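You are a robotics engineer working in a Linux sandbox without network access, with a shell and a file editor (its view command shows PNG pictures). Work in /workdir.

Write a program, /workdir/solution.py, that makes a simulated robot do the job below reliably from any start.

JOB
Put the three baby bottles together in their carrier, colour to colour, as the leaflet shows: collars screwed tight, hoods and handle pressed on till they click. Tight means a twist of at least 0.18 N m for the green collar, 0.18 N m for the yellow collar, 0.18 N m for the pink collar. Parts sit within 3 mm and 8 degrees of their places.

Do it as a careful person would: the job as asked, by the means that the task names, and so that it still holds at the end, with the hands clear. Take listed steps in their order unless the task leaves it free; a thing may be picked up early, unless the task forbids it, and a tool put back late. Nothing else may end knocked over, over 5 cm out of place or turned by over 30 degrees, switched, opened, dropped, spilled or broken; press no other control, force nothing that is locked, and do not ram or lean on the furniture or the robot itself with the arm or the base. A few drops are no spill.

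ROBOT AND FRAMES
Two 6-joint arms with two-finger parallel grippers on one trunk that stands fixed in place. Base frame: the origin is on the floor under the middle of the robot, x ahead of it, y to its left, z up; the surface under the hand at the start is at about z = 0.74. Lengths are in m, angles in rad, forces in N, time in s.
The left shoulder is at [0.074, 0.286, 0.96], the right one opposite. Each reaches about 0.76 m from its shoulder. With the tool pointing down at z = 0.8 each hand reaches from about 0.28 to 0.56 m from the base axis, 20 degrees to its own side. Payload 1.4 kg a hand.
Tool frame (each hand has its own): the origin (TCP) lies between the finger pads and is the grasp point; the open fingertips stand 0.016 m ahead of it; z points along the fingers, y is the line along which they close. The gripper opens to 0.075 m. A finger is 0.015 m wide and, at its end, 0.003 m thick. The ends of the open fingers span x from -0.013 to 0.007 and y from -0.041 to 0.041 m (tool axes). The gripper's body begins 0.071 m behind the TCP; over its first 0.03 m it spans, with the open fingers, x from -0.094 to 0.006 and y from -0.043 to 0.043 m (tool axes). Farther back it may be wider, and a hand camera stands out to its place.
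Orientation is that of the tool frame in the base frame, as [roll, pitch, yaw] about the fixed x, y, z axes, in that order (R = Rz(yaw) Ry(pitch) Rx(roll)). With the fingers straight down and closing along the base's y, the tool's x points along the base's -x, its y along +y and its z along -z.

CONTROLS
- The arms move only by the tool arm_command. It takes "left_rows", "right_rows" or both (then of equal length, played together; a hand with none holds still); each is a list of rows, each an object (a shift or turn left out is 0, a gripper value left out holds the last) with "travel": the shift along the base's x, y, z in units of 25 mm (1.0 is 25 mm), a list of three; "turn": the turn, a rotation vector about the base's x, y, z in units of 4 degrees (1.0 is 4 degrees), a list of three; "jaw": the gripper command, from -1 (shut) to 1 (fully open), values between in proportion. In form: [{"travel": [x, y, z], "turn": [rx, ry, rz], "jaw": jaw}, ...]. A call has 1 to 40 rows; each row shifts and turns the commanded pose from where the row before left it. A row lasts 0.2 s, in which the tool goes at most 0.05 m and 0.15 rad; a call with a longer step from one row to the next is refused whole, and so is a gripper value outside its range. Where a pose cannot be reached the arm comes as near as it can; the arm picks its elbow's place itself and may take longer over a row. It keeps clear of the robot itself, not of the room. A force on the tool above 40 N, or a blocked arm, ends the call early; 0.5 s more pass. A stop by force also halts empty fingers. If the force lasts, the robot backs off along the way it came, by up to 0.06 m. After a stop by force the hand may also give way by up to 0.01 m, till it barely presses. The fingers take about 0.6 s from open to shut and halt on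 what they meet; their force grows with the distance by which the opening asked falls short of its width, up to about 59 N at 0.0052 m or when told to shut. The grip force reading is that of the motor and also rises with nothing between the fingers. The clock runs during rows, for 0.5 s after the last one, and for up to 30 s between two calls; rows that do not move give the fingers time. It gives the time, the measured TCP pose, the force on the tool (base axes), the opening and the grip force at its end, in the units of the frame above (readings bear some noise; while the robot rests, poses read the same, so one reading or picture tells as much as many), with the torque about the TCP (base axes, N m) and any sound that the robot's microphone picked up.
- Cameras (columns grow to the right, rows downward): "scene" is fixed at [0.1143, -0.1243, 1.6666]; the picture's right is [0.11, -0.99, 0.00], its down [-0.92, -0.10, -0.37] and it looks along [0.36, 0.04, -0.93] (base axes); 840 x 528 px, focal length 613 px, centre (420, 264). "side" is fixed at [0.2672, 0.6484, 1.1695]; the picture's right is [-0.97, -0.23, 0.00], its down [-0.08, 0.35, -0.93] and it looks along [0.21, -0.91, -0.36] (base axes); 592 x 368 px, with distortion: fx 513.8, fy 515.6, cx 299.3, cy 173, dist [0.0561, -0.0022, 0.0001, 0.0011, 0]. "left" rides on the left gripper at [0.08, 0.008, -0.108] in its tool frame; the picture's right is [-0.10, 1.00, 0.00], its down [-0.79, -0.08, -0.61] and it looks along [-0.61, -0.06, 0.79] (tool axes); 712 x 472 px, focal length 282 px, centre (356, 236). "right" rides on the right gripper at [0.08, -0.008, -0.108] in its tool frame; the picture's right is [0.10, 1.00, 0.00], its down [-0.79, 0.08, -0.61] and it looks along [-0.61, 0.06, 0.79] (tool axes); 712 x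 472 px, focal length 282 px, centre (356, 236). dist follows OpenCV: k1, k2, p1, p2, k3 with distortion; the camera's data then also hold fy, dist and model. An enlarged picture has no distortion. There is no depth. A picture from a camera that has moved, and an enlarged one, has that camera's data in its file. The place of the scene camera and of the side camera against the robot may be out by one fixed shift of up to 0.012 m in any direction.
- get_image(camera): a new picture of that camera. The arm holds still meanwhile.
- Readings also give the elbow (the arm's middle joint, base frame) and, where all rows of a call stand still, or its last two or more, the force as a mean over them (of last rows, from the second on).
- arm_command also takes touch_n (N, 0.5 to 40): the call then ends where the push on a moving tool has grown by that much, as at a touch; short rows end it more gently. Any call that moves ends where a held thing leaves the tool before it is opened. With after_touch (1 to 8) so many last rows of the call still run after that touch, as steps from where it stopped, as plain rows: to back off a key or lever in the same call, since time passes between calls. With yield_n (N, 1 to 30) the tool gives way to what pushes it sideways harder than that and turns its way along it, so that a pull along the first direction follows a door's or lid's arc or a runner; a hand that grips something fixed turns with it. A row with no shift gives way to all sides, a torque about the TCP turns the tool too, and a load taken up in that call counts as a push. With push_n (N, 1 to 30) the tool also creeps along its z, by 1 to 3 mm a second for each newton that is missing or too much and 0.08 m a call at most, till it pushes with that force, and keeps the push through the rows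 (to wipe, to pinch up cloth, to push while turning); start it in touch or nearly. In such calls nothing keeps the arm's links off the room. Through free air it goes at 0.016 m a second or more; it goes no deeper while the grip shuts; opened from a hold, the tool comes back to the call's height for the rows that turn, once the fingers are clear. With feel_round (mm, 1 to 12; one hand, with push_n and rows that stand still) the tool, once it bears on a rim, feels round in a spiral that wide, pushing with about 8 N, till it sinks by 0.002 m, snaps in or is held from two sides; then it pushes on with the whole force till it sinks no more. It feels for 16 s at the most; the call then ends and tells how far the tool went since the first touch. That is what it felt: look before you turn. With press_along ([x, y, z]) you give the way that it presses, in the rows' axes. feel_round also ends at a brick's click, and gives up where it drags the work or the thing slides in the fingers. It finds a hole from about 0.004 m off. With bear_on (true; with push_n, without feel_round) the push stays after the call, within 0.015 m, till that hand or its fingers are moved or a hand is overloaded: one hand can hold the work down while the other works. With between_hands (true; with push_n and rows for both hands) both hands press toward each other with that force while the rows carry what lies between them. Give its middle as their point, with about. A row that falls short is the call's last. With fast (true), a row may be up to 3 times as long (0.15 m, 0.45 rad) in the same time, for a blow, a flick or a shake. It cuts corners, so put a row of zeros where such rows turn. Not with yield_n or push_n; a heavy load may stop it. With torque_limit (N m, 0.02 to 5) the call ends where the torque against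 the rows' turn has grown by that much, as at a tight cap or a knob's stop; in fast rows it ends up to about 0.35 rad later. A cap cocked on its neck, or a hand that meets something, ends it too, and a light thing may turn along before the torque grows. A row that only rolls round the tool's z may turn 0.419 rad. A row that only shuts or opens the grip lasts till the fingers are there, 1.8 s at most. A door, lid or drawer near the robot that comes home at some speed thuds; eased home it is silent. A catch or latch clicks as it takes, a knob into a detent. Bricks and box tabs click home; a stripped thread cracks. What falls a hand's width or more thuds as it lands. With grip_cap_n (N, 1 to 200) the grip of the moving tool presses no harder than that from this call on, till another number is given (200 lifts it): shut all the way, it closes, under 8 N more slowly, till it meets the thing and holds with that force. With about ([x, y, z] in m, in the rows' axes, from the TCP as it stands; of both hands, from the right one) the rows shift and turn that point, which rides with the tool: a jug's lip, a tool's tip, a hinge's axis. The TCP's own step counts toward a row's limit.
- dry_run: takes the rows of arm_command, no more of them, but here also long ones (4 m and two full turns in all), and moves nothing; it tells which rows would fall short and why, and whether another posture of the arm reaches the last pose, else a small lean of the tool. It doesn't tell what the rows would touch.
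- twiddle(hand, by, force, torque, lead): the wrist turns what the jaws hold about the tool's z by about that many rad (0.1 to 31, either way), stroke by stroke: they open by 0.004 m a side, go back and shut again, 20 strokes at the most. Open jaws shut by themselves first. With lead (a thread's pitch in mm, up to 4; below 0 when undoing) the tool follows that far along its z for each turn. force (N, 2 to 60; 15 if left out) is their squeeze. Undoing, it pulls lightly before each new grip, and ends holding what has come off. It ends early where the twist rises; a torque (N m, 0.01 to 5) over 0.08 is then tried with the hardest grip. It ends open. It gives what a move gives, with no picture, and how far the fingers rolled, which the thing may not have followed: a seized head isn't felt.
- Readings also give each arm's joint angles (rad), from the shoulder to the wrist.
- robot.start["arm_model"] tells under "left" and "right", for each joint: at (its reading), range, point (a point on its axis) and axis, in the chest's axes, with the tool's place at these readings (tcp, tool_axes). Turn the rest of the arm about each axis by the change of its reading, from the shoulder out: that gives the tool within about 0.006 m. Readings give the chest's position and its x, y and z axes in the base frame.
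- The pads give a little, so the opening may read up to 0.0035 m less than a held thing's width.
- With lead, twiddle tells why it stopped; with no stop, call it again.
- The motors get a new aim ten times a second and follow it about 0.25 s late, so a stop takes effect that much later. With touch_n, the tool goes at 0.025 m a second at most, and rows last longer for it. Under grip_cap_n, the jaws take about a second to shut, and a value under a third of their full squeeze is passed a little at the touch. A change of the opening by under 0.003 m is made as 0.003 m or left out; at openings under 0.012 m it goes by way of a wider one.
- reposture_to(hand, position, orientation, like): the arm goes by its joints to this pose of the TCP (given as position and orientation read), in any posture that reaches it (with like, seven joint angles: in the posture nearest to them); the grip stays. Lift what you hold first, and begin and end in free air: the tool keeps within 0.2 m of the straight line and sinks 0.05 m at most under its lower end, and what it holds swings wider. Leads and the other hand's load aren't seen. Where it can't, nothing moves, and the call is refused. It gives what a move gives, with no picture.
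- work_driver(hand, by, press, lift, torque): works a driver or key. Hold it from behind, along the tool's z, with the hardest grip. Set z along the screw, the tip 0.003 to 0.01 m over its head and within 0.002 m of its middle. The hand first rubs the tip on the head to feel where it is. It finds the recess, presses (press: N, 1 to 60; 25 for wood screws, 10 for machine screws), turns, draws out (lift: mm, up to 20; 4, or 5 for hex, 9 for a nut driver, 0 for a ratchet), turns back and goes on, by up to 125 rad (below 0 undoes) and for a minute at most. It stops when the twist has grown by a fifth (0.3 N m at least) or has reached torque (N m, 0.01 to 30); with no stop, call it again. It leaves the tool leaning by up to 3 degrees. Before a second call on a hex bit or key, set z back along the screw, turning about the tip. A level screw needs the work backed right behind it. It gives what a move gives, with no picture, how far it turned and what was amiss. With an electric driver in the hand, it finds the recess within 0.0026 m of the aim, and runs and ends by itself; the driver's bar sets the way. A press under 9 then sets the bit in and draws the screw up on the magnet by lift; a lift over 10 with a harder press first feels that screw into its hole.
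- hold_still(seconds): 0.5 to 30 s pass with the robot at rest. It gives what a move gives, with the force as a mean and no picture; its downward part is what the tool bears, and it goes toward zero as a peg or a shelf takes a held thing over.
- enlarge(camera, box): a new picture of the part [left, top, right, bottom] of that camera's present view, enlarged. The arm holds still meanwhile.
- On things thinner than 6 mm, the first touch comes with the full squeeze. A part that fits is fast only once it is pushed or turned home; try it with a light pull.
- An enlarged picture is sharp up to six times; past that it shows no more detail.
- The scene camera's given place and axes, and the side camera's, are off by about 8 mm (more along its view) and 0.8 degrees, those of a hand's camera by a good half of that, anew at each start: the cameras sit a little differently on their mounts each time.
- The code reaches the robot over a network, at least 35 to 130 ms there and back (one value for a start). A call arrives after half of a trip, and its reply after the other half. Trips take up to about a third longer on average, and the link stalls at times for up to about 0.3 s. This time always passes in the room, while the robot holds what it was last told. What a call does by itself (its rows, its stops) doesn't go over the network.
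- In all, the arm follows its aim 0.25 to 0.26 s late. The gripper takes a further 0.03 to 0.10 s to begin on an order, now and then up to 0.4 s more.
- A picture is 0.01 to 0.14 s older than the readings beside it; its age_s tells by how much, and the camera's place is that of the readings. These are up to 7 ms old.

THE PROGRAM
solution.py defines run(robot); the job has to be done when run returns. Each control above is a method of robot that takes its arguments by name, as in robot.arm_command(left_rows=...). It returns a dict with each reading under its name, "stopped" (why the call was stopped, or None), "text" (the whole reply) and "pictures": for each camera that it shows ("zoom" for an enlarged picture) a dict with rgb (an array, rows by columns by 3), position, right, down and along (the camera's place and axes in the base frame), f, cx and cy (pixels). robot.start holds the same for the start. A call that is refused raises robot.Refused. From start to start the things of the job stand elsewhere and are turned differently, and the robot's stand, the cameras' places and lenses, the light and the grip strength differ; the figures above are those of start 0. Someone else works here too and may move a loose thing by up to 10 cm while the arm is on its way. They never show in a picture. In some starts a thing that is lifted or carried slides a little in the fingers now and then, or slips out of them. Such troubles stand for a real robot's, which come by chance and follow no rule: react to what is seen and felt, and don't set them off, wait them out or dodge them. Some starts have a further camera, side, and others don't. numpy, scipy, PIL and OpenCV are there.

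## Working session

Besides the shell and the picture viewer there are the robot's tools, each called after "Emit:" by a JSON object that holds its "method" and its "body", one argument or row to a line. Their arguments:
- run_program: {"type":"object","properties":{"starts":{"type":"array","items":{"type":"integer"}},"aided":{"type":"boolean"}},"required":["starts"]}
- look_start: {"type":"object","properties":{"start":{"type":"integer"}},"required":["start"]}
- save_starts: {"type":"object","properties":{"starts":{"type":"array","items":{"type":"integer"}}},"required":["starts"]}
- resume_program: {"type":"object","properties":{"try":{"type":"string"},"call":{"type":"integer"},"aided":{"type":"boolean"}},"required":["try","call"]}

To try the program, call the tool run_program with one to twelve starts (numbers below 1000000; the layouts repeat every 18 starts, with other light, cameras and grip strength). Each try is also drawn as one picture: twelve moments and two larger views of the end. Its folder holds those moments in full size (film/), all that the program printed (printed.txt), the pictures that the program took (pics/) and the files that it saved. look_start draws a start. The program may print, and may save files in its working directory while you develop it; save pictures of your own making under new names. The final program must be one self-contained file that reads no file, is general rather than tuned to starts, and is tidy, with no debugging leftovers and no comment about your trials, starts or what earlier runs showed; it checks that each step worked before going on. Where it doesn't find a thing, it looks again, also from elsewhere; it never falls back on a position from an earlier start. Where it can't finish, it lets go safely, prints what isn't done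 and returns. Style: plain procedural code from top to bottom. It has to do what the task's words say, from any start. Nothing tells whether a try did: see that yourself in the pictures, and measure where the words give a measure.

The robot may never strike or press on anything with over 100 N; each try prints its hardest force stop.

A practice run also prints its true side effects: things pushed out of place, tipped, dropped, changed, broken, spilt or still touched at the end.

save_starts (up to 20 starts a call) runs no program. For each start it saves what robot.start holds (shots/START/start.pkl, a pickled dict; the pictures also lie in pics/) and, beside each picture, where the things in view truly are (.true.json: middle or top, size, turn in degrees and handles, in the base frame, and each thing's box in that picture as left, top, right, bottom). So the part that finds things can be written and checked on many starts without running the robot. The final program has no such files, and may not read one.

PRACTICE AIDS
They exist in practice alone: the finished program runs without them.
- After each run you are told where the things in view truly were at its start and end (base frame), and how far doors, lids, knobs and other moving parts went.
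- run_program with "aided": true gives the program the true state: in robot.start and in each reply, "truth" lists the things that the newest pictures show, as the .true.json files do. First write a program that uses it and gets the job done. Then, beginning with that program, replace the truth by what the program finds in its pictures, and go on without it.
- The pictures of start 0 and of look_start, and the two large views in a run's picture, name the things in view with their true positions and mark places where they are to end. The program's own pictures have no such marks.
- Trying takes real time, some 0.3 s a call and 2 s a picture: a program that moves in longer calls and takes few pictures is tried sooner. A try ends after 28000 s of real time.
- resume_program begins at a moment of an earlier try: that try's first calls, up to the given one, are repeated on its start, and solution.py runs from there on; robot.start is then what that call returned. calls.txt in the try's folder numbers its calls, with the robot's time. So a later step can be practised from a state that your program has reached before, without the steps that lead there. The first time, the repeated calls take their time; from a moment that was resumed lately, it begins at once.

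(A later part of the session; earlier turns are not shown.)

```bash
cd /workdir; cat src/i_steps.py
```

```text
from h_hands import *
# ---------------------------------------------------------------- finding the kit

# heading outwards in degrees, and distance from the arm's base
OVERVIEWS = ((-12, 0.3), (-45, 0.36), (10, 0.3), (-25, 0.41), (-58, 0.33))


def overview_pose(hand, outwards, distance):
    return hand_at(hand, outwards * DEG * SIDE[hand], distance, 1.0, 12 * DEG)


def see_fingers(hand):
    """Learns from the fingers' outline how the hand's camera sits."""
    observe([close_up(hand, tool_pose(hand)[:3, 3], 0.06)], [add_part('fingers', 'black', np.eye(4), np.zeros(6), hand)])


def survey():
    """Finds the kit, and ties both arms' estimates to it."""
    for hand in HANDS:
        rest(hand)
    find(sharp_picture('scene'), missing(), 0.7)
    for hand in HANDS:
        for outwards, distance in OVERVIEWS[:2]:
            travel(hand, overview_pose(hand, outwards, distance), 0.075)
            see_fingers(hand)
            view = look([hand])[0]
            review(view)
            find(view, missing(), 0.7)
        rest(hand)
    search(False)
    mark_patch()


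def nearest_hands(point):
    return sorted(HANDS, key=lambda hand: np.linalg.norm(point - arm_base(hand)))


def look_closely(part, fallen):
    """Checks from near by that a part which was just found is one, and which way up it is."""
    middle = middle_of(part)
    for hand in nearest_hands(middle):
        rest(OTHER[hand])
        if watch(hand, [part], middle):
            look([hand])
            view = close_up(hand, middle_of(part), 0.02 + sight_of(part))
            job['parts'].remove(part)
            if not any(try_place(view, part, T, True) for T in part['guesses']):
                find(view, [part], fallen=fallen, area=middle[:2] + np.array([[-0.05], [0.05]]))
            dev('closely', part['name'], part in job['parts'], part_pose(part)[:3, 3], part_pose(part)[:3, 2], view=view, truth=part)  # DEV
            if part not in job['parts']:
                job['mistaken'].append((part['name'], middle))
            elif part_pose(part)[2, 2] > 0.995 and abs(part_pose(part)[2, 3] - TABLE) < 0.004:
                stands_at(part, TABLE)
            return


def search(fallen):
    """Looks for whatever is missing, from one place after another."""
    for camera, place in 2 * ([('scene', None)] + [(hand, place) for place in OVERVIEWS for hand in HANDS]):
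        wanted = missing()
        if not wanted:
            break
        for hand in HANDS:
            if hand != camera:
                rest(hand)
        if place is None or travel(camera, overview_pose(camera, *place), 0.075):
            view = sharp_picture(camera)
            observe([view], job['parts'])
            review(view)
            for part in wanted:
                any(try_place(view, part, T, True) for T in part['guesses'])
            find(view, missing(), fallen=fallen)
            dev('searched', camera, [part['name'] for part in missing()], view=view)  # DEV
            for part in wanted:
                if part in job['parts'] and part['kind'] != 'carrier':
                    look_closely(part, fallen)
    job['mistaken'] = []


# ---------------------------------------------------------------- the joints

HOOD_TOP = 45 * MM
PITCH = 3 * MM
COLLAR_HOME = 101.5 * MM
ROLL_LIMIT = 1.75


def join(part, bottle, foot):
    """From now on the part is a piece of the bottle."""
    bottle['pieces'].append(part['pieces'][0][:2] + (foot,))
    job['parts'], job['kit'] = ([other for other in job[name] if other is not part] for name in ('parts', 'kit'))


def split(bottle):
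    """Takes the bottle's topmost piece to be a part of its own again."""
    kind, colour, foot = bottle['pieces'].pop()
    part = add_part(kind, colour, part_pose(bottle) @ pose(foot), [0.0015, 0.0015, 0.0007, 0.01, 0.01, 0])
    job['parts'].append(part)
    job['kit'].append(part)
    return part


def on_bottle(part, bottle):
    return apply(inverse(part_pose(bottle)), part_pose(part)[:3, 3])


def check_in_ring(bottle, seat):
    """Looks whether a bottle stands properly in its ring. If not, it counts as loose."""
    bottle['loose'] = True
    loosen(seat['base'], [0.001, 0.001, 0, 0, 0, 0.01])
    if sits(bottle, seat):
        stands_at(bottle, TABLE + PLATE)
        bottle['loose'] = False


def stand_in_ring(bottle, grip, seat):
    if lower_into(bottle, grip, seat, 0.001):
        let_go(bottle['holder'], bottle, grip)
        check_in_ring(bottle, seat)


def still_stands(bottle):
    """Goes to look at a bottle that was put in its ring. False if it has to be put there anew."""
    seat = make_seat('bottle', the('carrier'), bottle['colour'])
    for hand in HANDS:
        rest(hand)
    review(*look(['scene'], seat_point(seat), 0.2))
    for hand in nearest_hands(seat_point(seat)):
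        if watch(hand, [bottle, seat['base']], seat_point(seat) + 0.03 * UP):
            look_at([seat['base']], [hand])
            check_in_ring(bottle, seat)
            break
    return not bottle['loose']


def lay_on(part, grip, seat):
    if drop_on(part, grip, seat):
        join(part, seat['base'], seat['at'])


def top_offset(bottle):
    """How far off centre a bottle's topmost piece lies. None if it's gone or askew, and has to be laid on anew."""
    foot, top = bottle['pieces'][-1][2] * UP, split(bottle)
    if not any(look_at([top, bottle], HANDS, middle_of(top), reach) for reach in (0.045, 0.08)):
        top['guesses'] = [part_pose(top)]
        forget(top)
        return None
    off = on_bottle(top, bottle) * [1, 1, 0]
    dev('top off', top['name'], off * 1e3, '%.2f' % top['fit'])  # DEV
    if np.linalg.norm(off) > (0.0013 if top['kind'] == 'teat' else 0.0025):
        return None
    join(top, bottle, foot + off)
    return off


def lay_teat_on(teat, grip, seat):
    if top_offset(seat['base']) is not None:
        lay_on(teat, grip, seat)


def lay_collar_on(collar, grip, seat):
    """A collar only goes over a teat that lies well centred, and then draws it to the middle."""
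    bottle, off = seat['base'], top_offset(seat['base'])
    if off is not None and drop_on(collar, grip, dict(seat, at=seat['at'] + off / 2)):
        bottle['pieces'][1:] = [(kind, colour, foot * UP) for kind, colour, foot in bottle['pieces'][1:]]
        join(collar, bottle, seat['at'])


def press_hood_on(hood, grip, seat):
    """Lays a hood on its collar and presses it with the shut fingertips till it clicks."""
    hand, bottle = hood['holder'], seat['base']
    R = leaning(seat['yaw'], min(upright_tilt(in_hand(hood)), 60 * DEG))

    def goal(height):
        return pose(part_pose(hood)[:3, 3] + (HOOD_TOP + height) * UP - R @ FINGERTIP, R)

    if drop_on(hood, grip, seat):
        lift(hand, HOOD_TOP + 0.012)
        move(hand, [goal(0.015)], jaw=-1, grip_cap_n=15)
        for force in (15, 18, 22, 26):
            look_at([hood], HANDS, goal(0)[:3, 3], 0.06)
            creep(hand, goal(0.002))
            move(hand, [goal(-0.001)], 0.002)
            dev('  tip', (tool_pose(hand) - goal(0))[:3, 3] * 1e3, np.arccos(-R[2, 2]) / DEG)  # DEV
            press(hand, apply(tool_pose(hand), FINGERTIP), force)
            move(hand, [goal(0.02)], 0.01)
            loosen(bottle, [0.001, 0.001, 0, 0, 0, 0])
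            if not sits(hood, seat) or clicked(seat):
                break
    if clicked(seat):
        join(hood, bottle, seat['at'])


def press_handle_on(handle, grip, seat):
    """Lets the handle down onto its peg, grips its knob hard and presses it till it clicks."""
    hand = handle['holder']
    if not lower_into(handle, grip, seat, 0.003):
        return
    let_go(hand, handle, grip)
    for force in (19, 23, 27, 31):
        loosen(seat['base'], [0.002, 0.002, 0, 0, 0, 0.02])
        if clicked(seat) or not sits(handle, seat):
            break
        settle(hand, grasp_pose(grip_point(handle, grip), grip, seat['yaw'], np.arccos(-tool_pose(hand)[2, 2])), 0.002)
        set_jaws(hand, 0, grip_cap_n=200)
        if holds(hand, grip):
            press(hand, seat_point(seat), force)
        set_jaws(hand, grip['open'])
    handle['loose'] = not clicked(seat)


def twist_on(bottle):
    """Starts a collar on its thread by strokes about the upright, bearing down so that the bottle stays. True if it took."""
    collar, grip = split(bottle), GRIPS['collar']
    collar['balks'] = list(bottle['balks'])
    stroke = longest_stroke(collar, bottle)
    if not np.isfinite(stroke['cost']):
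        raise RuntimeError(f"no room to turn the {collar['name']}")
    hand, yaw = stroke['hand'], heading(stroke['hand'], part_pose(collar)[:3, 3]) + stroke['turn']
    angles = -np.arange(5 * DEG, stroke['span'] + DEG, 5 * DEG)
    dev('strokes', stroke)  # DEV
    started = False
    if reach_round(collar, grip, stroke):
        for turned in np.arange(stroke['span'], 720 * DEG, stroke['span']):
            set_jaws(hand, 0, grip_cap_n=30)
            T, foot = tool_pose(hand), part_pose(collar)[:3, 3]
            if abs(opening(hand) - grip['width']) < 0.003:
                move(hand, [T] + [raised(turn_about(foot, angle * UP) @ T, angle * PITCH / (2 * np.pi)) for angle in angles],
                     push=pressing(foot, 12))
                move(hand, [tool_pose(hand)])
            set_jaws(hand, grip['open'])
            loosen(collar, [0.002, 0.002, 0.0007, 0.01, 0.01, 0])
            loosen(bottle, [0.001, 0.001, 0, 0, 0, 0])
            loosen(the('carrier'), [0.0015, 0.0015, 0, 0, 0, 0.01])
            look_at([collar, bottle], [hand], foot, 0.06)
            dev('stroke', on_bottle(collar, bottle) * 1e3, '%.2f' % collar['fit'], truth=collar)  # DEV
            started = turned > 230 * DEG and on_bottle(collar, bottle)[2] < ON_BOTTLE['collar'] - 0.0013
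            if started or not shows(collar) and not look_at([collar], [hand], foot, 0.09):
                break
            foot = part_pose(collar)[:3, 3]
            move(hand, [grasp_pose(foot + 0.002 * UP, grip, yaw + angle, stroke['tilt']) for angle in np.r_[angles[::-2], 0]])
            look([hand], foot, 0.06)
            settle(hand, grasp_pose(part_pose(collar)[:3, 3], grip, yaw, stroke['tilt']), 0.0015, 3)
        lift(hand, 0.06)
        if not started and not shows(collar):
            collar['guesses'] = [part_pose(collar)]
            forget(collar)
    foot = on_bottle(collar, bottle)
    if collar in job['parts'] and (started or np.linalg.norm(foot - ON_BOTTLE['collar'] * UP, np.inf) < 0.0025 or foot[2] < ON_BOTTLE['collar']):
        join(collar, bottle, foot[2] * UP)
        bottle['balks'] = collar['balks']
    return started


def station(bottle):
    """A tool pose that holds the bottle out level, well over the table, where the other hand can turn it by its foot."""
    hand, local = bottle['holder'], inverse(in_hand(bottle))
    options = []
    for x, y, z, bearing, slope in itertools.product((0.32, 0.38), (0.0, -0.06), (1.1, 1.16, 1.22), (60, 75), (0, 12, 24)):
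        axis = np.cos(slope * DEG) * level(bearing * DEG * SIDE[hand]) + np.sin(slope * DEG) * UP
        feet = np.array([pose([x, y * SIDE[hand], z], turn_onto(UP, axis) @ rot(UP * roll)) for roll in np.arange(0, 360, 15) * DEG])
        own = reach_slack(hand, feet @ local)
        angles, other = joints_for(OTHER[hand], np.concatenate([feet @ pose(UP * depth) for depth in (0.012, -0.08)]))
        options.append((min(own.max(), other[abs(angles[:, 5]) < ROLL_LIMIT + 0.1].min()) - 0.1 * z, feet[own.argmax()] @ local))
        job['st'] = max(job.get('st', (-9,)), (options[-1][0], x, y, z, bearing, slope, own.max(), options[-1][0] + 0.1 * z))  # DEV
    return max(options, key=lambda option: option[0])[1]


def roll(hand, angle, step, **options):
    aim, count = job['aim'][hand], int(np.ceil(abs(angle) / step))
    return command(hand, [aim @ pose(np.zeros(3), rot(UP * angle * (i + 1) / count)) for i in range(count)], **options)


def wrist_roll(hand, T=None):
    return posture(hand, read_pose(hand) if T is None else T)['angles'][5]


def twist_felt(hand, axis):
    return np.array(job['reply'][hand + '_moment']) @ axis


def turn_bottle(hand, turner, axis, step):
    """One stroke of the turning hand. True if the collar came up tight in it."""
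    idle = twist_felt(hand, axis)
    set_jaws(turner, 0, grip_cap_n=45)
    dev('grip', opening(turner), '%.2f %.2f' % (idle, twist_felt(hand, axis)), job['reply'][hand + '_ft_force'], job['reply'][turner + '_ft_force'])  # DEV
    while opening(turner) > 0.04 and wrist_roll(turner) < ROLL_LIMIT - 0.2:
        stopped = roll(turner, ROLL_LIMIT - wrist_roll(turner), step, torque_limit=0.2)
        dev('rolled', '%.2f' % wrist_roll(turner), '%.2f %.2f' % (twist_felt(hand, axis) - idle, -twist_felt(turner, axis)), stopped)  # DEV
        if not stopped:
            break
        for _ in range(16):
            roll(turner, 0.025, 0.025)
            held, turning = twist_felt(hand, axis) - idle, -twist_felt(turner, axis)
            dev('  twist %.2f %.2f lag %.3f' % (held, turning, trail(turner)[5]))  # DEV
            if (held > 0.28 and turning > 0.5) or turning > 0.75:
                roll(turner, -0.15, 0.05)
                return held > 0.2
    return False


def screw_tight(bottle, grip):
    """One hand holds the collar while the other turns the bottle by its foot till both feel the twist."""
    hand, turner = bottle['holder'], OTHER[bottle['holder']]
    rest(turner)
    if not travel(hand, station(bottle)) or not holds(hand, grip) or not see_held(bottle, [hand]):
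        return False
    spin = min((pose(np.zeros(3), rot(UP * angle)) for angle in np.arange(0, 360, 5) * DEG),
               key=lambda spin: abs(wrist_roll(turner, part_pose(bottle) @ spin)))

    def goal(back, turn=-ROLL_LIMIT):
        T = part_pose(bottle) @ pose((0.012 - back) * UP) @ spin
        return T @ pose(np.zeros(3), rot(UP * (turn - wrist_roll(turner, T))))

    tight, to_go = False, (bottle['pieces'][-1][2][2] - COLLAR_HOME) / PITCH * 2 * np.pi
    if travel(turner, goal(0.09), 0.075):
        look_at([bottle], HANDS, middle_of(bottle), 0.1)
        move(turner, [goal(0.04)], 0.01)
        for stroke in range(1, 7):
            if not holds(hand, grip) or not see_held(bottle, [hand]):
                break
            settle(turner, goal(0), 0.002, 3)
            look([turner], part_pose(bottle)[:3, 3], 0.06)
            settle(turner, goal(0), 0.0015, 3)
            tight = turn_bottle(hand, turner, part_pose(bottle)[:3, 2], 0.12 if 2 * ROLL_LIMIT * stroke < to_go - 2 else 0.05)
            set_jaws(turner, 0.075)
            if tight:
                break
            roll(turner, -ROLL_LIMIT - wrist_roll(turner), 0.13)
        move(turner, [goal(0.09, wrist_roll(turner))], 0.015)
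    rest(turner)
    return tight


# ---------------------------------------------------------------- the job

JOINTS = {'bottle': stand_in_ring, 'vent': lay_on, 'teat': lay_teat_on, 'collar': lay_collar_on, 'hood': press_hood_on, 'handle': press_handle_on}


def has(bottle, kind):
    return any(piece[0] == kind for piece in bottle['pieces'])


def open_seats(kind):
    """The seats that still wait for a part of this kind, by colour."""
    if kind == 'handle':
        return {'white': make_seat(kind, the('carrier'))} if the(kind)['loose'] else {}
    bottles = {colour: the('bottle', colour) for colour in COLOURS}
    if kind == 'bottle':
        return {colour: make_seat(kind, the('carrier'), colour) for colour, bottle in bottles.items() if bottle['loose']}
    return {colour: make_seat(kind, bottle) for colour, bottle in bottles.items() if not has(bottle, kind)}


def loose_parts():
    return [part for part in job['parts'] if part['loose'] and part['kind'] != 'carrier']


def deliver(part, grip, seat):
    """Makes the joint of a held part; where that fails, the part is left on its seat or on the table for another try."""
    hand, part['guesses'] = part['holder'], places_on(seat)
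    if bring_over(part, grip, seat):
        dev(checkpoint='over')  # DEV
        JOINTS[part['kind']](part, grip, seat)
    if part['holder']:
        lift_clear(part)
        rest(OTHER[hand])
        set_down(part, grip, free_spots(part, seat_point(seat)))
    elif opening(hand) > 0.02:
        lift(hand, max(headroom(part, grip), seat['clears']) + 0.013)


def tighten(bottle):
    """Starts a collar on its thread, then takes the bottle out by it, screws it tight and puts the bottle back."""
    if not twist_on(bottle):
        return
    dev(checkpoint='twisted')  # DEV
    kind, colour, foot = bottle['pieces'][-1]
    grip = dict(GRIPS['collar'], tip=foot[2] + GRIPS['collar']['tip'], force=200)
    costs = taking_costs(bottle, grip)
    carry = best_carry(costs, costs)
    if take(bottle, grip, carry):
        bottle['loose'] = True
        if screw_tight(bottle, grip):
            job['tight'].add(colour)
            bottle['pieces'][-1] = (kind, colour, COLLAR_HOME * UP)
        dev('tight' if colour in job['tight'] else 'NOT TIGHT', truth=bottle)  # DEV
        if holds(carry['hand'], grip):
            see_held(bottle, [carry['hand']])
        deliver(bottle, grip, make_seat('bottle', the('carrier'), colour))


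def shift(part, avoid):
    """Stands a part upright on a better spot of the table. False if there is no way to."""
    spots = free_spots(part, avoid)
    carry = best_shift(part, spots)
    dev('SHIFT', part['name'], part_pose(part)[:3, 3], part_pose(part)[:3, 2], {k: v for k, v in carry.items() if k != 'grip'}, carry.get('grip', {}).get('tip'), checkpoint='shift')  # DEV
    part['shifts'] += np.isfinite(carry['cost'])
    if np.isfinite(carry['cost']) and take(part, carry['grip'], carry):
        set_down(part, carry['grip'], spots)
    return np.isfinite(carry['cost'])


def make_way(part):
    """Moves a part that can't be carried straight to its seat, or first what stands in the way of moving it."""
    place = middle_of(part)
    distances = [(np.linalg.norm(middle_of(other) - place), other) for other in loose_parts() if other is not part and other['shifts'] < 4]
    near = blocking = [other for distance, other in sorted(distances, key=lambda pair: pair[0]) if distance < 0.22]
    cost_of = sweeping_cost if taking_cost(part, near) > 8 and taking_cost(part, near) > sweeping_cost(part, near) else taking_cost
    bearable = cost_of(part, near) + 2.5
    for other in near[::-1]:
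        fewer = [each for each in blocking if each is not other]
        blocking = fewer if cost_of(part, fewer) <= bearable else blocking
    if any(shift(other, place) for other in blocking) or cost_of is sweeping_cost and sweep(part):
        return
    if shift(part, place if upright(part) else np.zeros(3)) or sweep(part):
        return
    if not np.isfinite(bearable) or not any(shift(other, place) for other in near):
        raise RuntimeError(f"the {part['name']} is out of reach")


def gets_shut_in(part):
    """Whether a part that can be moved now would be hard to get at once the bottles stand in the carrier."""
    if part['kind'] == 'bottle' or not upright(part):
        return False
    now, later = (taking_cost(part, loose_parts(), later) for later in (False, True))
    return later > 5 and (now < later - 0.5 if np.isfinite(now) else best_sweep(part, loose_parts()) is not None)


def fit_one(kind, seats):
    """Fits the easiest part of a kind."""
    parts, grip = [part for part in loose_parts() if part['kind'] == kind], GRIPS[kind]
    for part in parts:
        for seat in seats.values():
            if perched(part) and all(np.less(np.abs(off_seat(part, seat)), (0.003, 0.004, 4 * DEG))):
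                return join(part, seat['base'], seat['at'])
        if perched(part) or not upright(part):
            return make_way(part)
    if kind == 'bottle':
        for part in filter(gets_shut_in, loose_parts()):
            return make_way(part)
    taking = [taking_costs(part, grip) for part in parts]
    placing = {colour: placing_costs(seat, grip) for colour, seat in seats.items()}
    pairings = [[(best_carry(costs, placing[colour]), part, seats[colour]) for part, costs, colour in zip(parts, taking, order)]
                for order in itertools.permutations(seats)
                if all(part['colour'] == colour or part['colour'] not in COLOURS for part, colour in zip(parts, order))]
    pairing = min(pairings, key=lambda pairs: sum(min(pair[0]['cost'], 20) for pair in pairs))
    carry, part, seat = min(pairing, key=lambda pair: pair[0]['cost'])
    dev('== next', part['name'], part_pose(part)[:2, 3], carry['hand'], '%.1f' % carry['cost'], checkpoint=kind)  # DEV
    if carry['cost'] > 12:
        return make_way(part)
    if take(part, grip, carry):
        deliver(part, grip, seat)
        if kind in ON_BOTTLE and not has(seat['base'], kind):
            still_stands(seat['base'])


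def advance():
    """Does the next thing that the leaflet asks for. False when nothing is left."""
    search(True)
    if missing():
        raise RuntimeError('not found: ' + ', '.join(part['name'] for part in missing()))
    slack = [the('bottle', colour) for colour in COLOURS if has(the('bottle', colour), 'collar') and colour not in job['tight']]
    for kind in JOINTS:
        if kind == 'collar' and slack:
            tighten(slack[0])
            return True
        if open_seats(kind):
            fit_one(kind, open_seats(kind))
            return True
    return False


def leave_off():
    """Puts down what a hand still holds and takes both hands clear."""
    for part in [part for part in job['parts'] if part['holder']]:
        set_down(part, GRIPS[part['kind']], free_spots(part, np.zeros(3)))
    for hand in HANDS:
        rest(hand)


def attempt(step):
    """Runs a step; whatever stops it, the program goes on. True if it ran to its end."""
    try:
        step()
        return True
    except Exception as trouble:
        import traceback; dev('TROUBLE', traceback.format_exc()[-900:])  # DEV
        print('Stopped:', trouble)
        return False


def assemble():
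    for _ in range(70):
        if not advance() and all(still_stands(the('bottle', colour)) for colour in COLOURS):
            return


def run(robot):
    start_job(robot)
    list_kit()
    attempt(survey)
    for _ in range(3):
        finished = attempt(assemble)
        attempt(leave_off)
        if finished:
            break
    undone = [f'{colour} {kind}' for kind in JOINTS for colour in open_seats(kind)]
    undone += [f'tightening the {colour} collar' for colour in COLOURS if colour not in job['tight']]
    print('Not done: ' + ', '.join(undone) if undone else 'All three bottles are put together in the carrier.')
```

```bash
cd /workdir; cat src/h_hands.py src/d_motion.py
```

```text
from g_plan import *
# ---------------------------------------------------------------- taking, carrying and letting go

def travel(hand, goal, width=None):
    """Takes a hand to the goal by a clear route, and on the way its jaws to a width. True if it got there."""
    way = route(hand, goal, body_of(hand, max(width or 0, opening(hand))))
    dev('travel' if way is not None else 'NO ROUTE', hand, goal[:3, 3], job.get('route'), None if way is None else len(way))  # DEV
    if way is None or move(hand, way, 0.045, jaw=None if width is None else jaw_for(width)):
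        return False
    return distance_to(hand, goal) < 0.015


def lift(hand, height):
    return move(hand, [raised(tool_pose(hand), height)], 0.01)


def rest(hand):
    """Takes a hand out of the way."""
    for _ in range(3):
        if np.linalg.norm((tool_pose(hand) - rest_pose(hand))[:3, 3]) < 0.04 or travel(hand, rest_pose(hand), 0.075):
            return
        lift(hand, 0.04)
    raise RuntimeError(f'the {hand} hand finds no way back')


def watch(hand, parts, middle):
    """Brings an idle hand's camera to bear on the parts."""
    return any(travel(hand, T, 0.075) for T in best_lookout(hand, parts, middle))


def holds(hand, grip):
    return opening(hand) > 0.6 * grip['width'] and job['reply'][hand + '_gripper_force'] > 1


def sight_of(part):
    """How much a picture must take in to show a part with some room round it."""
    return 0.025 + 0.6 * SHAPES[part['kind']]['height']


def forget(part):
    """The part isn't where it was thought to be, and has to be found again."""
    dev('FORGET', part['name'], part_pose(part)[:3, 3])  # DEV
    pass_to(part, None)
    part['loose'] = True
    job['parts'].remove(part)


def balk(part, carry):
    """Notes a grip that has failed."""
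    dev('BALK', part['name'], carry['hand'], part['fit'], job['reply']['stopped'])  # DEV
    part['balks'].append(dict(carry, place=middle_of(part)))


def reach_round(part, grip, carry):
    """Brings the open fingers round a part. False if that has to be planned anew."""
    hand, above = carry['hand'], headroom(part, grip)

    def goal(height):
        point, turns = grip_point(part, grip), turns_for(hand, part)
        return raised(grasp_pose(point, grip, heading(hand, point) + turns[abs(turns - carry['turn']).argmin()], carry['tilt']), height)

    rest(OTHER[hand])
    if not travel(hand, goal(above + 0.013), grip['open']):
        balk(part, carry)
        return False
    if review(*look([hand])):
        return False
    if not shows(part) and not look_at([part], [hand], middle_of(part), sight_of(part)):
        watch(OTHER[hand], [part], middle_of(part))
        if not look_at([part], [OTHER[hand]], middle_of(part), sight_of(part)):
            part['guesses'] = [part_pose(part)]
            forget(part)
            return False
    if not move(hand, [goal(above), goal(0.006)], 0.01) and look_at([part], [hand], grip_point(part, grip) + grip['tip'] * UP, 0.06):
        come_onto(hand, goal(0))
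        dev('at', part['name'], hand, 'tilt %.0f turn %.0f' % (carry['tilt'] / DEG, carry['turn'] / DEG), 'miss', (goal(0) - tool_pose(hand))[:3, 3] * 1e3, '%.2f' % part['fit'])  # DEV
        if distance_to(hand, goal(0)) < 0.0035:
            return True
    balk(part, carry)
    lift(hand, above)
    return False


def see_held(part, cameras):
    """Finds how a part sits in the fingers, however it may have slid. False if it isn't there."""
    for slide in (0.001, 0.004, 0.01):
        loosen(part, [slide] * 3 + [20 * slide] * 2 + [0], pivot_of(part))
        if look_at([part], cameras, middle_of(part), sight_of(part)):
            return True
    return False


def lift_clear(part):
    """Lifts a held part straight up till it is clear of what it stood on or in."""
    room, points = room_for(part['holder']), apply(part_pose(part), part_points(part))
    clear = (height for height in np.arange(0.03, 0.08, 0.01) if gap_to_parts(room, points + height * UP).min() > 0.008)
    return lift(part['holder'], next(clear, 0.03))


def take(part, grip, carry):
    """Picks a part up. True if it is then in the fingers."""
    hand = carry['hand']
    if not reach_round(part, grip, carry):
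        return False
    start, place = tool_pose(hand), part_pose(part)
    set_jaws(hand, 0, grip_cap_n=grip['force'])
    if not holds(hand, grip) or opening(hand) > grip['widest']:
        balk(part, carry)
    else:
        loosen(part, [0.0015, 0.0015, 0.0003, 0.02, 0.02, 0])
        pass_to(part, hand)
        if not lift_clear(part) and holds(hand, grip) and see_held(part, [hand]):
            dev('held', in_hand(part)[:3, 3] * 1e3, part_pose(part)[:2, 2] / DEG, opening(hand), '%.2f' % part['fit'])  # DEV
            return True
        if holds(hand, grip):
            move(hand, [raised(start, 0.002)], 0.006)
    dev('NOT HELD', part['name'], opening(hand), job['reply'][hand + '_gripper_force'], part['fit'])  # DEV
    let_go(hand, part, grip)
    lift(hand, 0.04)
    part['guesses'] = [place]
    forget(part)
    return False


def let_go(hand, part, grip):
    pass_to(part, None)
    set_jaws(hand, min(max(opening(hand), grip['width']) + 0.014, grip['open']))


def set_down(part, grip, spots):
    """Stands a held part on a free spot of the table, to be found again there or wherever it has slipped to."""
    hand = part['holder']
    while spots and holds(hand, grip):
        cost, goal, spot = best_set_down(hand, part, in_hand(part), spots)
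        dev('set down', cost, spot)  # DEV
        spots = [other for other in spots if other[1] is not spot] if np.isfinite(cost) else []
        if np.isfinite(cost) and travel(hand, raised(goal, 0.03)) and holds(hand, grip):
            see_held(part, [hand])
            creep(hand, raised(best_set_down(hand, part, in_hand(part), [(0, spot)])[1], 0.001))
            part['guesses'] = [pose(spot)]
            break
    else:
        if holds(hand, grip):
            move(hand, [raised(tool_pose(hand), TABLE - heights(part).min())], 0.005, touch_n=8)
    let_go(hand, part, grip)
    lift(hand, np.clip(heights(part).max() - tool_pose(hand)[2, 3] + 0.04, 0.04, 0.1))
    forget(part)


def sweep(part):
    """Pushes a part that is hard to take to where a hand can get at it. False if there is no way to."""
    best = best_sweep(part)
    dev('SWEEP', part['name'], best, checkpoint='sweep')  # DEV
    if best:
        hand = best[1][0]
        rest(OTHER[hand])
        set_jaws(hand, 0, grip_cap_n=15)
        if travel(hand, raised(sweep_poses(part, *best[1])[0], 0.03)) and not review(*look([hand])):
            look_at([part], [hand], middle_of(part), 0.06)
            poses = sweep_poses(part, *best[1])
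            move(hand, [raised(poses[0], 0.006)], 0.01)
            come_onto(hand, poses[0])
            dev('sweep from', (tool_pose(hand) - poses[0])[:3, 3] * 1e3, part['fit'])  # DEV
            move(hand, poses[1:], 0.006)
            dev('sweep to', (tool_pose(hand) - poses[-1])[:3, 3] * 1e3, job['reply'][hand + '_ft_force'])  # DEV
            move(hand, [poses[-2], raised(poses[-2], 0.03)], 0.01)
            part['guesses'] = [pose((poses[-1] - poses[1])[:3, 3]) @ part_pose(part)]
            forget(part)
        rest(hand)
    return best is not None


def off_seat(part, seat):
    """How far a part is beside its seat, how far above it, and how much it leans."""
    T = part_pose(part)
    miss = T[:3, 3] - seat_point(seat)
    return np.linalg.norm(miss[:2]), miss[2], np.arccos(min(T[2, 2], 1))


def look_at_seat(part, seat, reach):
    """Looks at a part and its base from two sides."""
    middle = part_pose(part)[:3, 3] + 0.005 * UP
    return look_at([part, seat['base']], HANDS, middle, reach)


def over_seat(part, seat, height):
    """The tool pose that holds a part upright at this height over its seat."""
    return hold_pose(in_hand(part), seat_point(seat) + height * UP, seat['yaw'])


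def has_room(part, grip, seat):
    """Whether the hand can stand a part on its seat as it now sits in the fingers."""
    if not np.isfinite(holding_costs(part, grip, seat, [seat['yaw']])[0]): dev('NO ROOM', part['name'], upright_tilt(in_hand(part)) / DEG)  # DEV
    return np.isfinite(holding_costs(part, grip, seat, [seat['yaw']])[0])


def bring_over(part, grip, seat):
    """Carries a held part to just over its seat, and has the other hand watch. False if that doesn't work out."""
    hand = part['holder']
    for _ in range(3):
        seat['yaw'] = best_yaw(part, grip, seat)
        if not has_room(part, grip, seat):
            return False
        arrived = travel(hand, over_seat(part, seat, seat['clears'] + 0.018))
        if not holds(hand, grip):
            dev('LOST', part['name'], part_pose(part)[:3, 3])  # DEV
            return False
        if arrived:
            watch(OTHER[hand], [part, seat['base']], seat_point(seat) + seat['meets'] * UP)
            loosen(seat['base'], [0.001, 0.001, 0, 0, 0, 0.01 * (seat['base']['kind'] == 'carrier')])
            loosen(part, [0.001] * 3 + [0.02, 0.02, 0], pivot_of(part))
            if look_at_seat(part, seat, 0.09) and has_room(part, grip, seat):
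                return True
        dev('NOT OVER', arrived, part['fit'], seat['base']['fit'])  # DEV
        if not see_held(part, [hand]):
            return False
        look_at([seat['base']], HANDS)
        if any(review(*look([camera])) for camera in HANDS) or not arrived or not has_room(part, grip, seat):
            rest(OTHER[hand])
    return False


def line_up(part, grip, seat, tolerance):
    """Brings a held part right over its seat, all but touching. True when it is there."""
    hand = part['holder']
    aside, above, _ = off_seat(part, seat)
    if aside > 0.003:
        settle(hand, over_seat(part, seat, above), 0.003, 2)
    for attempt in range(8):
        if not has_room(part, grip, seat):
            return False
        home_in(hand, over_seat(part, seat, seat['meets'] + seat['gap']), in_hand(part)[:3, 3])
        if clicked(seat):
            return True
        if not holds(hand, grip):
            dev('LOST', part['name'], part_pose(part)[:3, 3])  # DEV
            return False
        loosen(part, [0.0002] * 3 + [0.004, 0.004, 0], pivot_of(part))
        loosen(seat['base'], [0.0003, 0.0003, 0, 0, 0, 0])
        dev('  pre', (part_pose(part)[:3, 3] - seat_point(seat) - seat['meets'] * UP) * 1e3, quiet=True)  # DEV
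        seen = look_at_seat(part, seat, seat['sight'])
        aside, above, lean = off_seat(part, seat)
        dev('  off', (part_pose(part)[:3, 3] - seat_point(seat) - seat['meets'] * UP) * 1e3, '%.1f' % (lean / DEG), seen, '%.2f %.2f' % (part['fit'], seat['base']['fit']))  # DEV
        if seen and aside < tolerance * (1 + attempt / 8) and above - seat['meets'] < seat['gap'] + 0.002 and lean < 3 * DEG:
            return True
        if not seen and not see_held(part, HANDS):
            return False
    return False


def places_on(seat):
    return [pose(seat_point(seat) + height * UP) for height in (0, seat['meets'])]


def sits(part, seat):
    """Looks whether a part that was let go sits properly on its seat."""
    part['guesses'] = places_on(seat)
    for doubt in (1, 3):
        put_at(part, pose(seat_point(seat)), doubt * np.array([0.0015, 0.0015, 0.003, 0.05, 0.05, 0]))
        if look_at_seat(part, seat, seat['sight']):
            aside, above, lean = off_seat(part, seat)
            good = aside < seat['play'] and abs(above) < seat['proud'] and lean < 5 * DEG
            dev('sits' if good else 'ASKEW', part['name'], '%.1f %.1f %.1f' % (aside * 1e3, above * 1e3, lean / DEG), '%.2f' % part['fit'], truth=part)  # DEV
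            return good
    forget(part)
    return False


def drop_on(part, grip, seat):
    """Lets a light part fall the last bit onto its seat. True if it then sits there."""
    if not line_up(part, grip, seat, 0.00055):
        return False
    let_go(part['holder'], part, grip)
    return sits(part, seat)


def lower_into(part, grip, seat, height):
    """Lowers a held part into or onto its seat, to this height above it. True if it got there."""
    hand = part['holder']
    for _ in range(4):
        if not line_up(part, grip, seat, 0.0009):
            return False
        move(hand, [over_seat(part, seat, height)], 0.004)
        loosen(part, [0.001] * 3 + [0.02, 0.02, 0], pivot_of(part))
        loosen(seat['base'], [0.001, 0.001, 0, 0, 0, 0.01])
        look_at_seat(part, seat, seat['sight'])
        above = off_seat(part, seat)[1]
        dev('lowered', '%.1f' % (above * 1e3), job['reply'][hand + '_ft_force'])  # DEV
        if clicked(seat) or above < height + 0.005 and holds(hand, grip):
            return True
        lift(hand, seat['meets'] + seat['gap'] - above + 0.004)
    return False
from c_estimate import *
# ---------------------------------------------------------------- moving a hand

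STIFFNESS = np.array([80.0, 80, 80, 10, 10, 10])       # N m for each radian that a joint trails its command
STICTION = np.array([3, 13, 8, 8, 7, 6]) * 1e-3        # how far it trails before it moves


def trail(hand):
    """By how much each joint trails its command."""
    return posture(hand, job['aim'][hand])['angles'] - posture(hand, read_pose(hand))['angles']


def set_trail(hand, angles):
    """The arm doesn't tell its command; from now on it is taken to lie this far from the joints' readings."""
    job['aim'][hand] = tool_at(hand, posture(hand, read_pose(hand))['angles'] + angles)


def take_reply(reply):
    """Keeps the estimate and the commanded poses in step with what a call has done."""
    before = {hand: posture(hand, read_pose(hand))['angles'] for hand in HANDS}
    job['reply'] = listen(reply)
    for hand in HANDS:
        joints_moved(hand, posture(hand, read_pose(hand))['angles'] - before[hand])
    if reply['stopped'] or 'heard' in reply or 'short' in reply['text']: dev('REPLY', reply['stopped'], reply.get('heard'), [l[:150] for l in reply['text'].splitlines() if 'short' in l])  # DEV
    if reply['stopped']:
        job['aim'] = {hand: read_pose(hand) for hand in HANDS}
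        job['bearing'] = {hand: np.zeros(6) for hand in HANDS}
    return reply['stopped']


def rows_through(hand, aims):
    """Rows that take the command through these poses, in the whole steps that the arm counts in."""
    rows = []
    for aim in aims:
        for goal in line(job['aim'][hand], aim, 0.0495, 0.148):
            T = job['aim'][hand]
            shift, turn = np.round(goal[:3, 3] - T[:3, 3], 4), np.round(rotvec(goal[:3, :3] @ T[:3, :3].T), 3)
            job['aim'][hand] = pose(T[:3, 3] + shift, rot(turn) @ T[:3, :3])
            rows.append({'travel': (shift / 0.025).tolist(), 'turn': (turn / (4 * DEG)).tolist()})
    return rows


def command(hand, aims, jaw=None, **options):
    """Sends the hand's command through these poses. Gives why it was stopped, or None."""
    rows = rows_through(hand, aims)
    if jaw is not None:
        rows[0]['jaw'] = jaw
    for first in range(0, len(rows), 40):
        if take_reply(job['robot'].arm_command(**{hand + '_rows': rows[first:first + 40]}, **options)):
            break
    return job['reply']['stopped']


def move(hand, goals, step=0.03, push=None, **options):
    """Goes through true tool poses in straight lines, leading each joint by as much as it will trail.
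    With push, a twist's counterpart (force, torque about the origin), the hand bears on what it meets."""
    path = [read_pose(hand)]
    for goal in goals:
        path += list(line(path[-1], reading_for(hand, goal), step, min(0.135, 4 * step)))
    arms = [posture(hand, T) for T in path]
    lead = np.clip(trail(hand) - job['bearing'][hand], -STICTION, STICTION)
    aims = []
    for before, arm in zip(arms, arms[1:]):
        turn = arm['angles'] - before['angles']
        lead = np.clip(lead + np.sign(turn) * np.maximum(abs(turn) - 0.0008, 0) * STICTION / 0.004, -STICTION, STICTION)
        bearing = np.zeros(6) if push is None else joint_twists(arm) @ push / STIFFNESS
        aims.append(within_limits(hand, arm['angles'] + lead + bearing))
    job['bearing'][hand] = bearing
    stopped = command(hand, aims, **options)
    if push is None:
        set_trail(hand, np.clip(trail(hand), -STICTION, STICTION))
    return stopped


def pressing(point, force, torque=0.0):
    """A push straight down through a point, with a torque about the upright."""
    return np.r_[-force * UP, np.cross(point, -force * UP) + torque * UP]


def press(hand, point, force):
    """Bears straight down through a point that the hand touches, for a moment, and lets up again."""
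    aim, arm = job['aim'][hand], posture(hand, read_pose(hand))
    give = 1 / STIFFNESS + job['x'][job['arm slot'][hand]][6:12]
    bearing = np.outer([0.25, 0.5, 0.75, 1, 1, 0.75, 0.5, 0.25, 0], give * (joint_twists(arm) @ pressing(point, force)))
    if command(hand, within_limits(hand, arm['angles'] + bearing + np.clip(trail(hand) + bearing, -STICTION, STICTION))):
        command(hand, [aim])
    dev('  press', force, (read_pose(hand) - tool_at(hand, arm['angles']))[:3, 3] * 1e3, job['clicks'], arm['angles'])  # DEV


def distance_to(hand, goal):
    return np.linalg.norm((goal - tool_pose(hand))[:3, 3] * [1, 1, 0.7])


def turn_to(hand, goal):
    return np.linalg.norm(rotvec(goal[:3, :3] @ tool_pose(hand)[:3, :3].T))


def settle(hand, goal, tolerance, tries=3):
    """Corrects the tool's place in free air till it is within tolerance of the goal."""
    for _ in range(tries):
        if distance_to(hand, goal) > tolerance or turn_to(hand, goal) > 0.02:
            move(hand, [goal], 0.01)


def jaw_for(width):
    return float(np.clip(width / 0.0375 - 1, -1, 1))


def set_jaws(hand, width, **options):
    return command(hand, [job['aim'][hand]], jaw_for(width), **options)


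def start_job(robot):
    job.update(robot=robot, reply=robot.start, clicks=0)
    job['aim'] = {hand: read_pose(hand) for hand in HANDS}
    job['bearing'] = {hand: np.zeros(6) for hand in HANDS}
    start_estimate()


def creep(hand, goal):
    """Comes down onto the goal with the four big joints all sliding, which is how they stop most evenly."""
    arm = posture(hand, read_pose(hand))
    way = np.sign(posture(hand, raised(read_pose(hand), 0.01))['angles'] - arm['angles'])
    back = np.r_[1, way[1:4], 0, 0] * [0.006, 0.018, 0.02, 0.02, 0, 0]
    want = posture(hand, reading_for(hand, goal))['angles']  # DEV
    move(hand, [turned_by(arm, back, goal), turned_by(arm, back / 3, goal), turned_by(arm, back / 6, goal), goal], 0.003)
    dev('  creep', hand, np.round(want, 2).tolist(), 'miss', np.round((posture(hand, read_pose(hand))['angles'] - want) * 1e3, 1).tolist(), 'trail', np.round(trail(hand) * 1e3, 1).tolist(), quiet=True)  # DEV
    set_trail(hand, trail(hand) - 0.4 * abs(np.sign(back)) * (trail(hand) + np.sign(back) * STICTION))


def come_onto(hand, goal):
    """Goes the last bit down to the goal."""
    settle(hand, goal, 0.001, 1)
    for _ in range(4):
        if distance_to(hand, goal) > 0.0018 or turn_to(hand, goal) > 0.045:
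            creep(hand, goal)


def home_in(hand, goal, point):
    """Brings a point of the tool to where it lies at the goal, with nudges of the joints that move most finely."""
    creeps = 0
    for _ in range(9):
        T = tool_pose(hand)
        miss = apply(goal, point) - apply(T, point)
        aside = np.linalg.norm(miss[:2])
        dev('  home', miss * 1e3, quiet=True)  # DEV
        far = abs(miss[2]) > 0.0016 or aside > 0.0028 or turn_to(hand, goal) > 0.045
        if far and creeps < 4:
            creep(hand, raised(goal, 0.0008))
            creeps += 1
        elif not far and aside > 0.0004:
            arm = posture(hand, read_pose(hand))
            slopes = np.cross(arm['axes'], apply(T, point) - arm['points'])[:, :2]
            joints = [0 if abs(miss[:2] @ unit(slopes[0])) > 0.0009 else 5, 3]
            turn = np.zeros(6)
            turn[joints] = np.clip(0.8 * np.linalg.lstsq(slopes[joints].T, miss[:2])[0], -0.015, 0.015)
            command(hand, [within_limits(hand, posture(hand, job['aim'][hand])['angles'] + turn)])
        else:
            return
```

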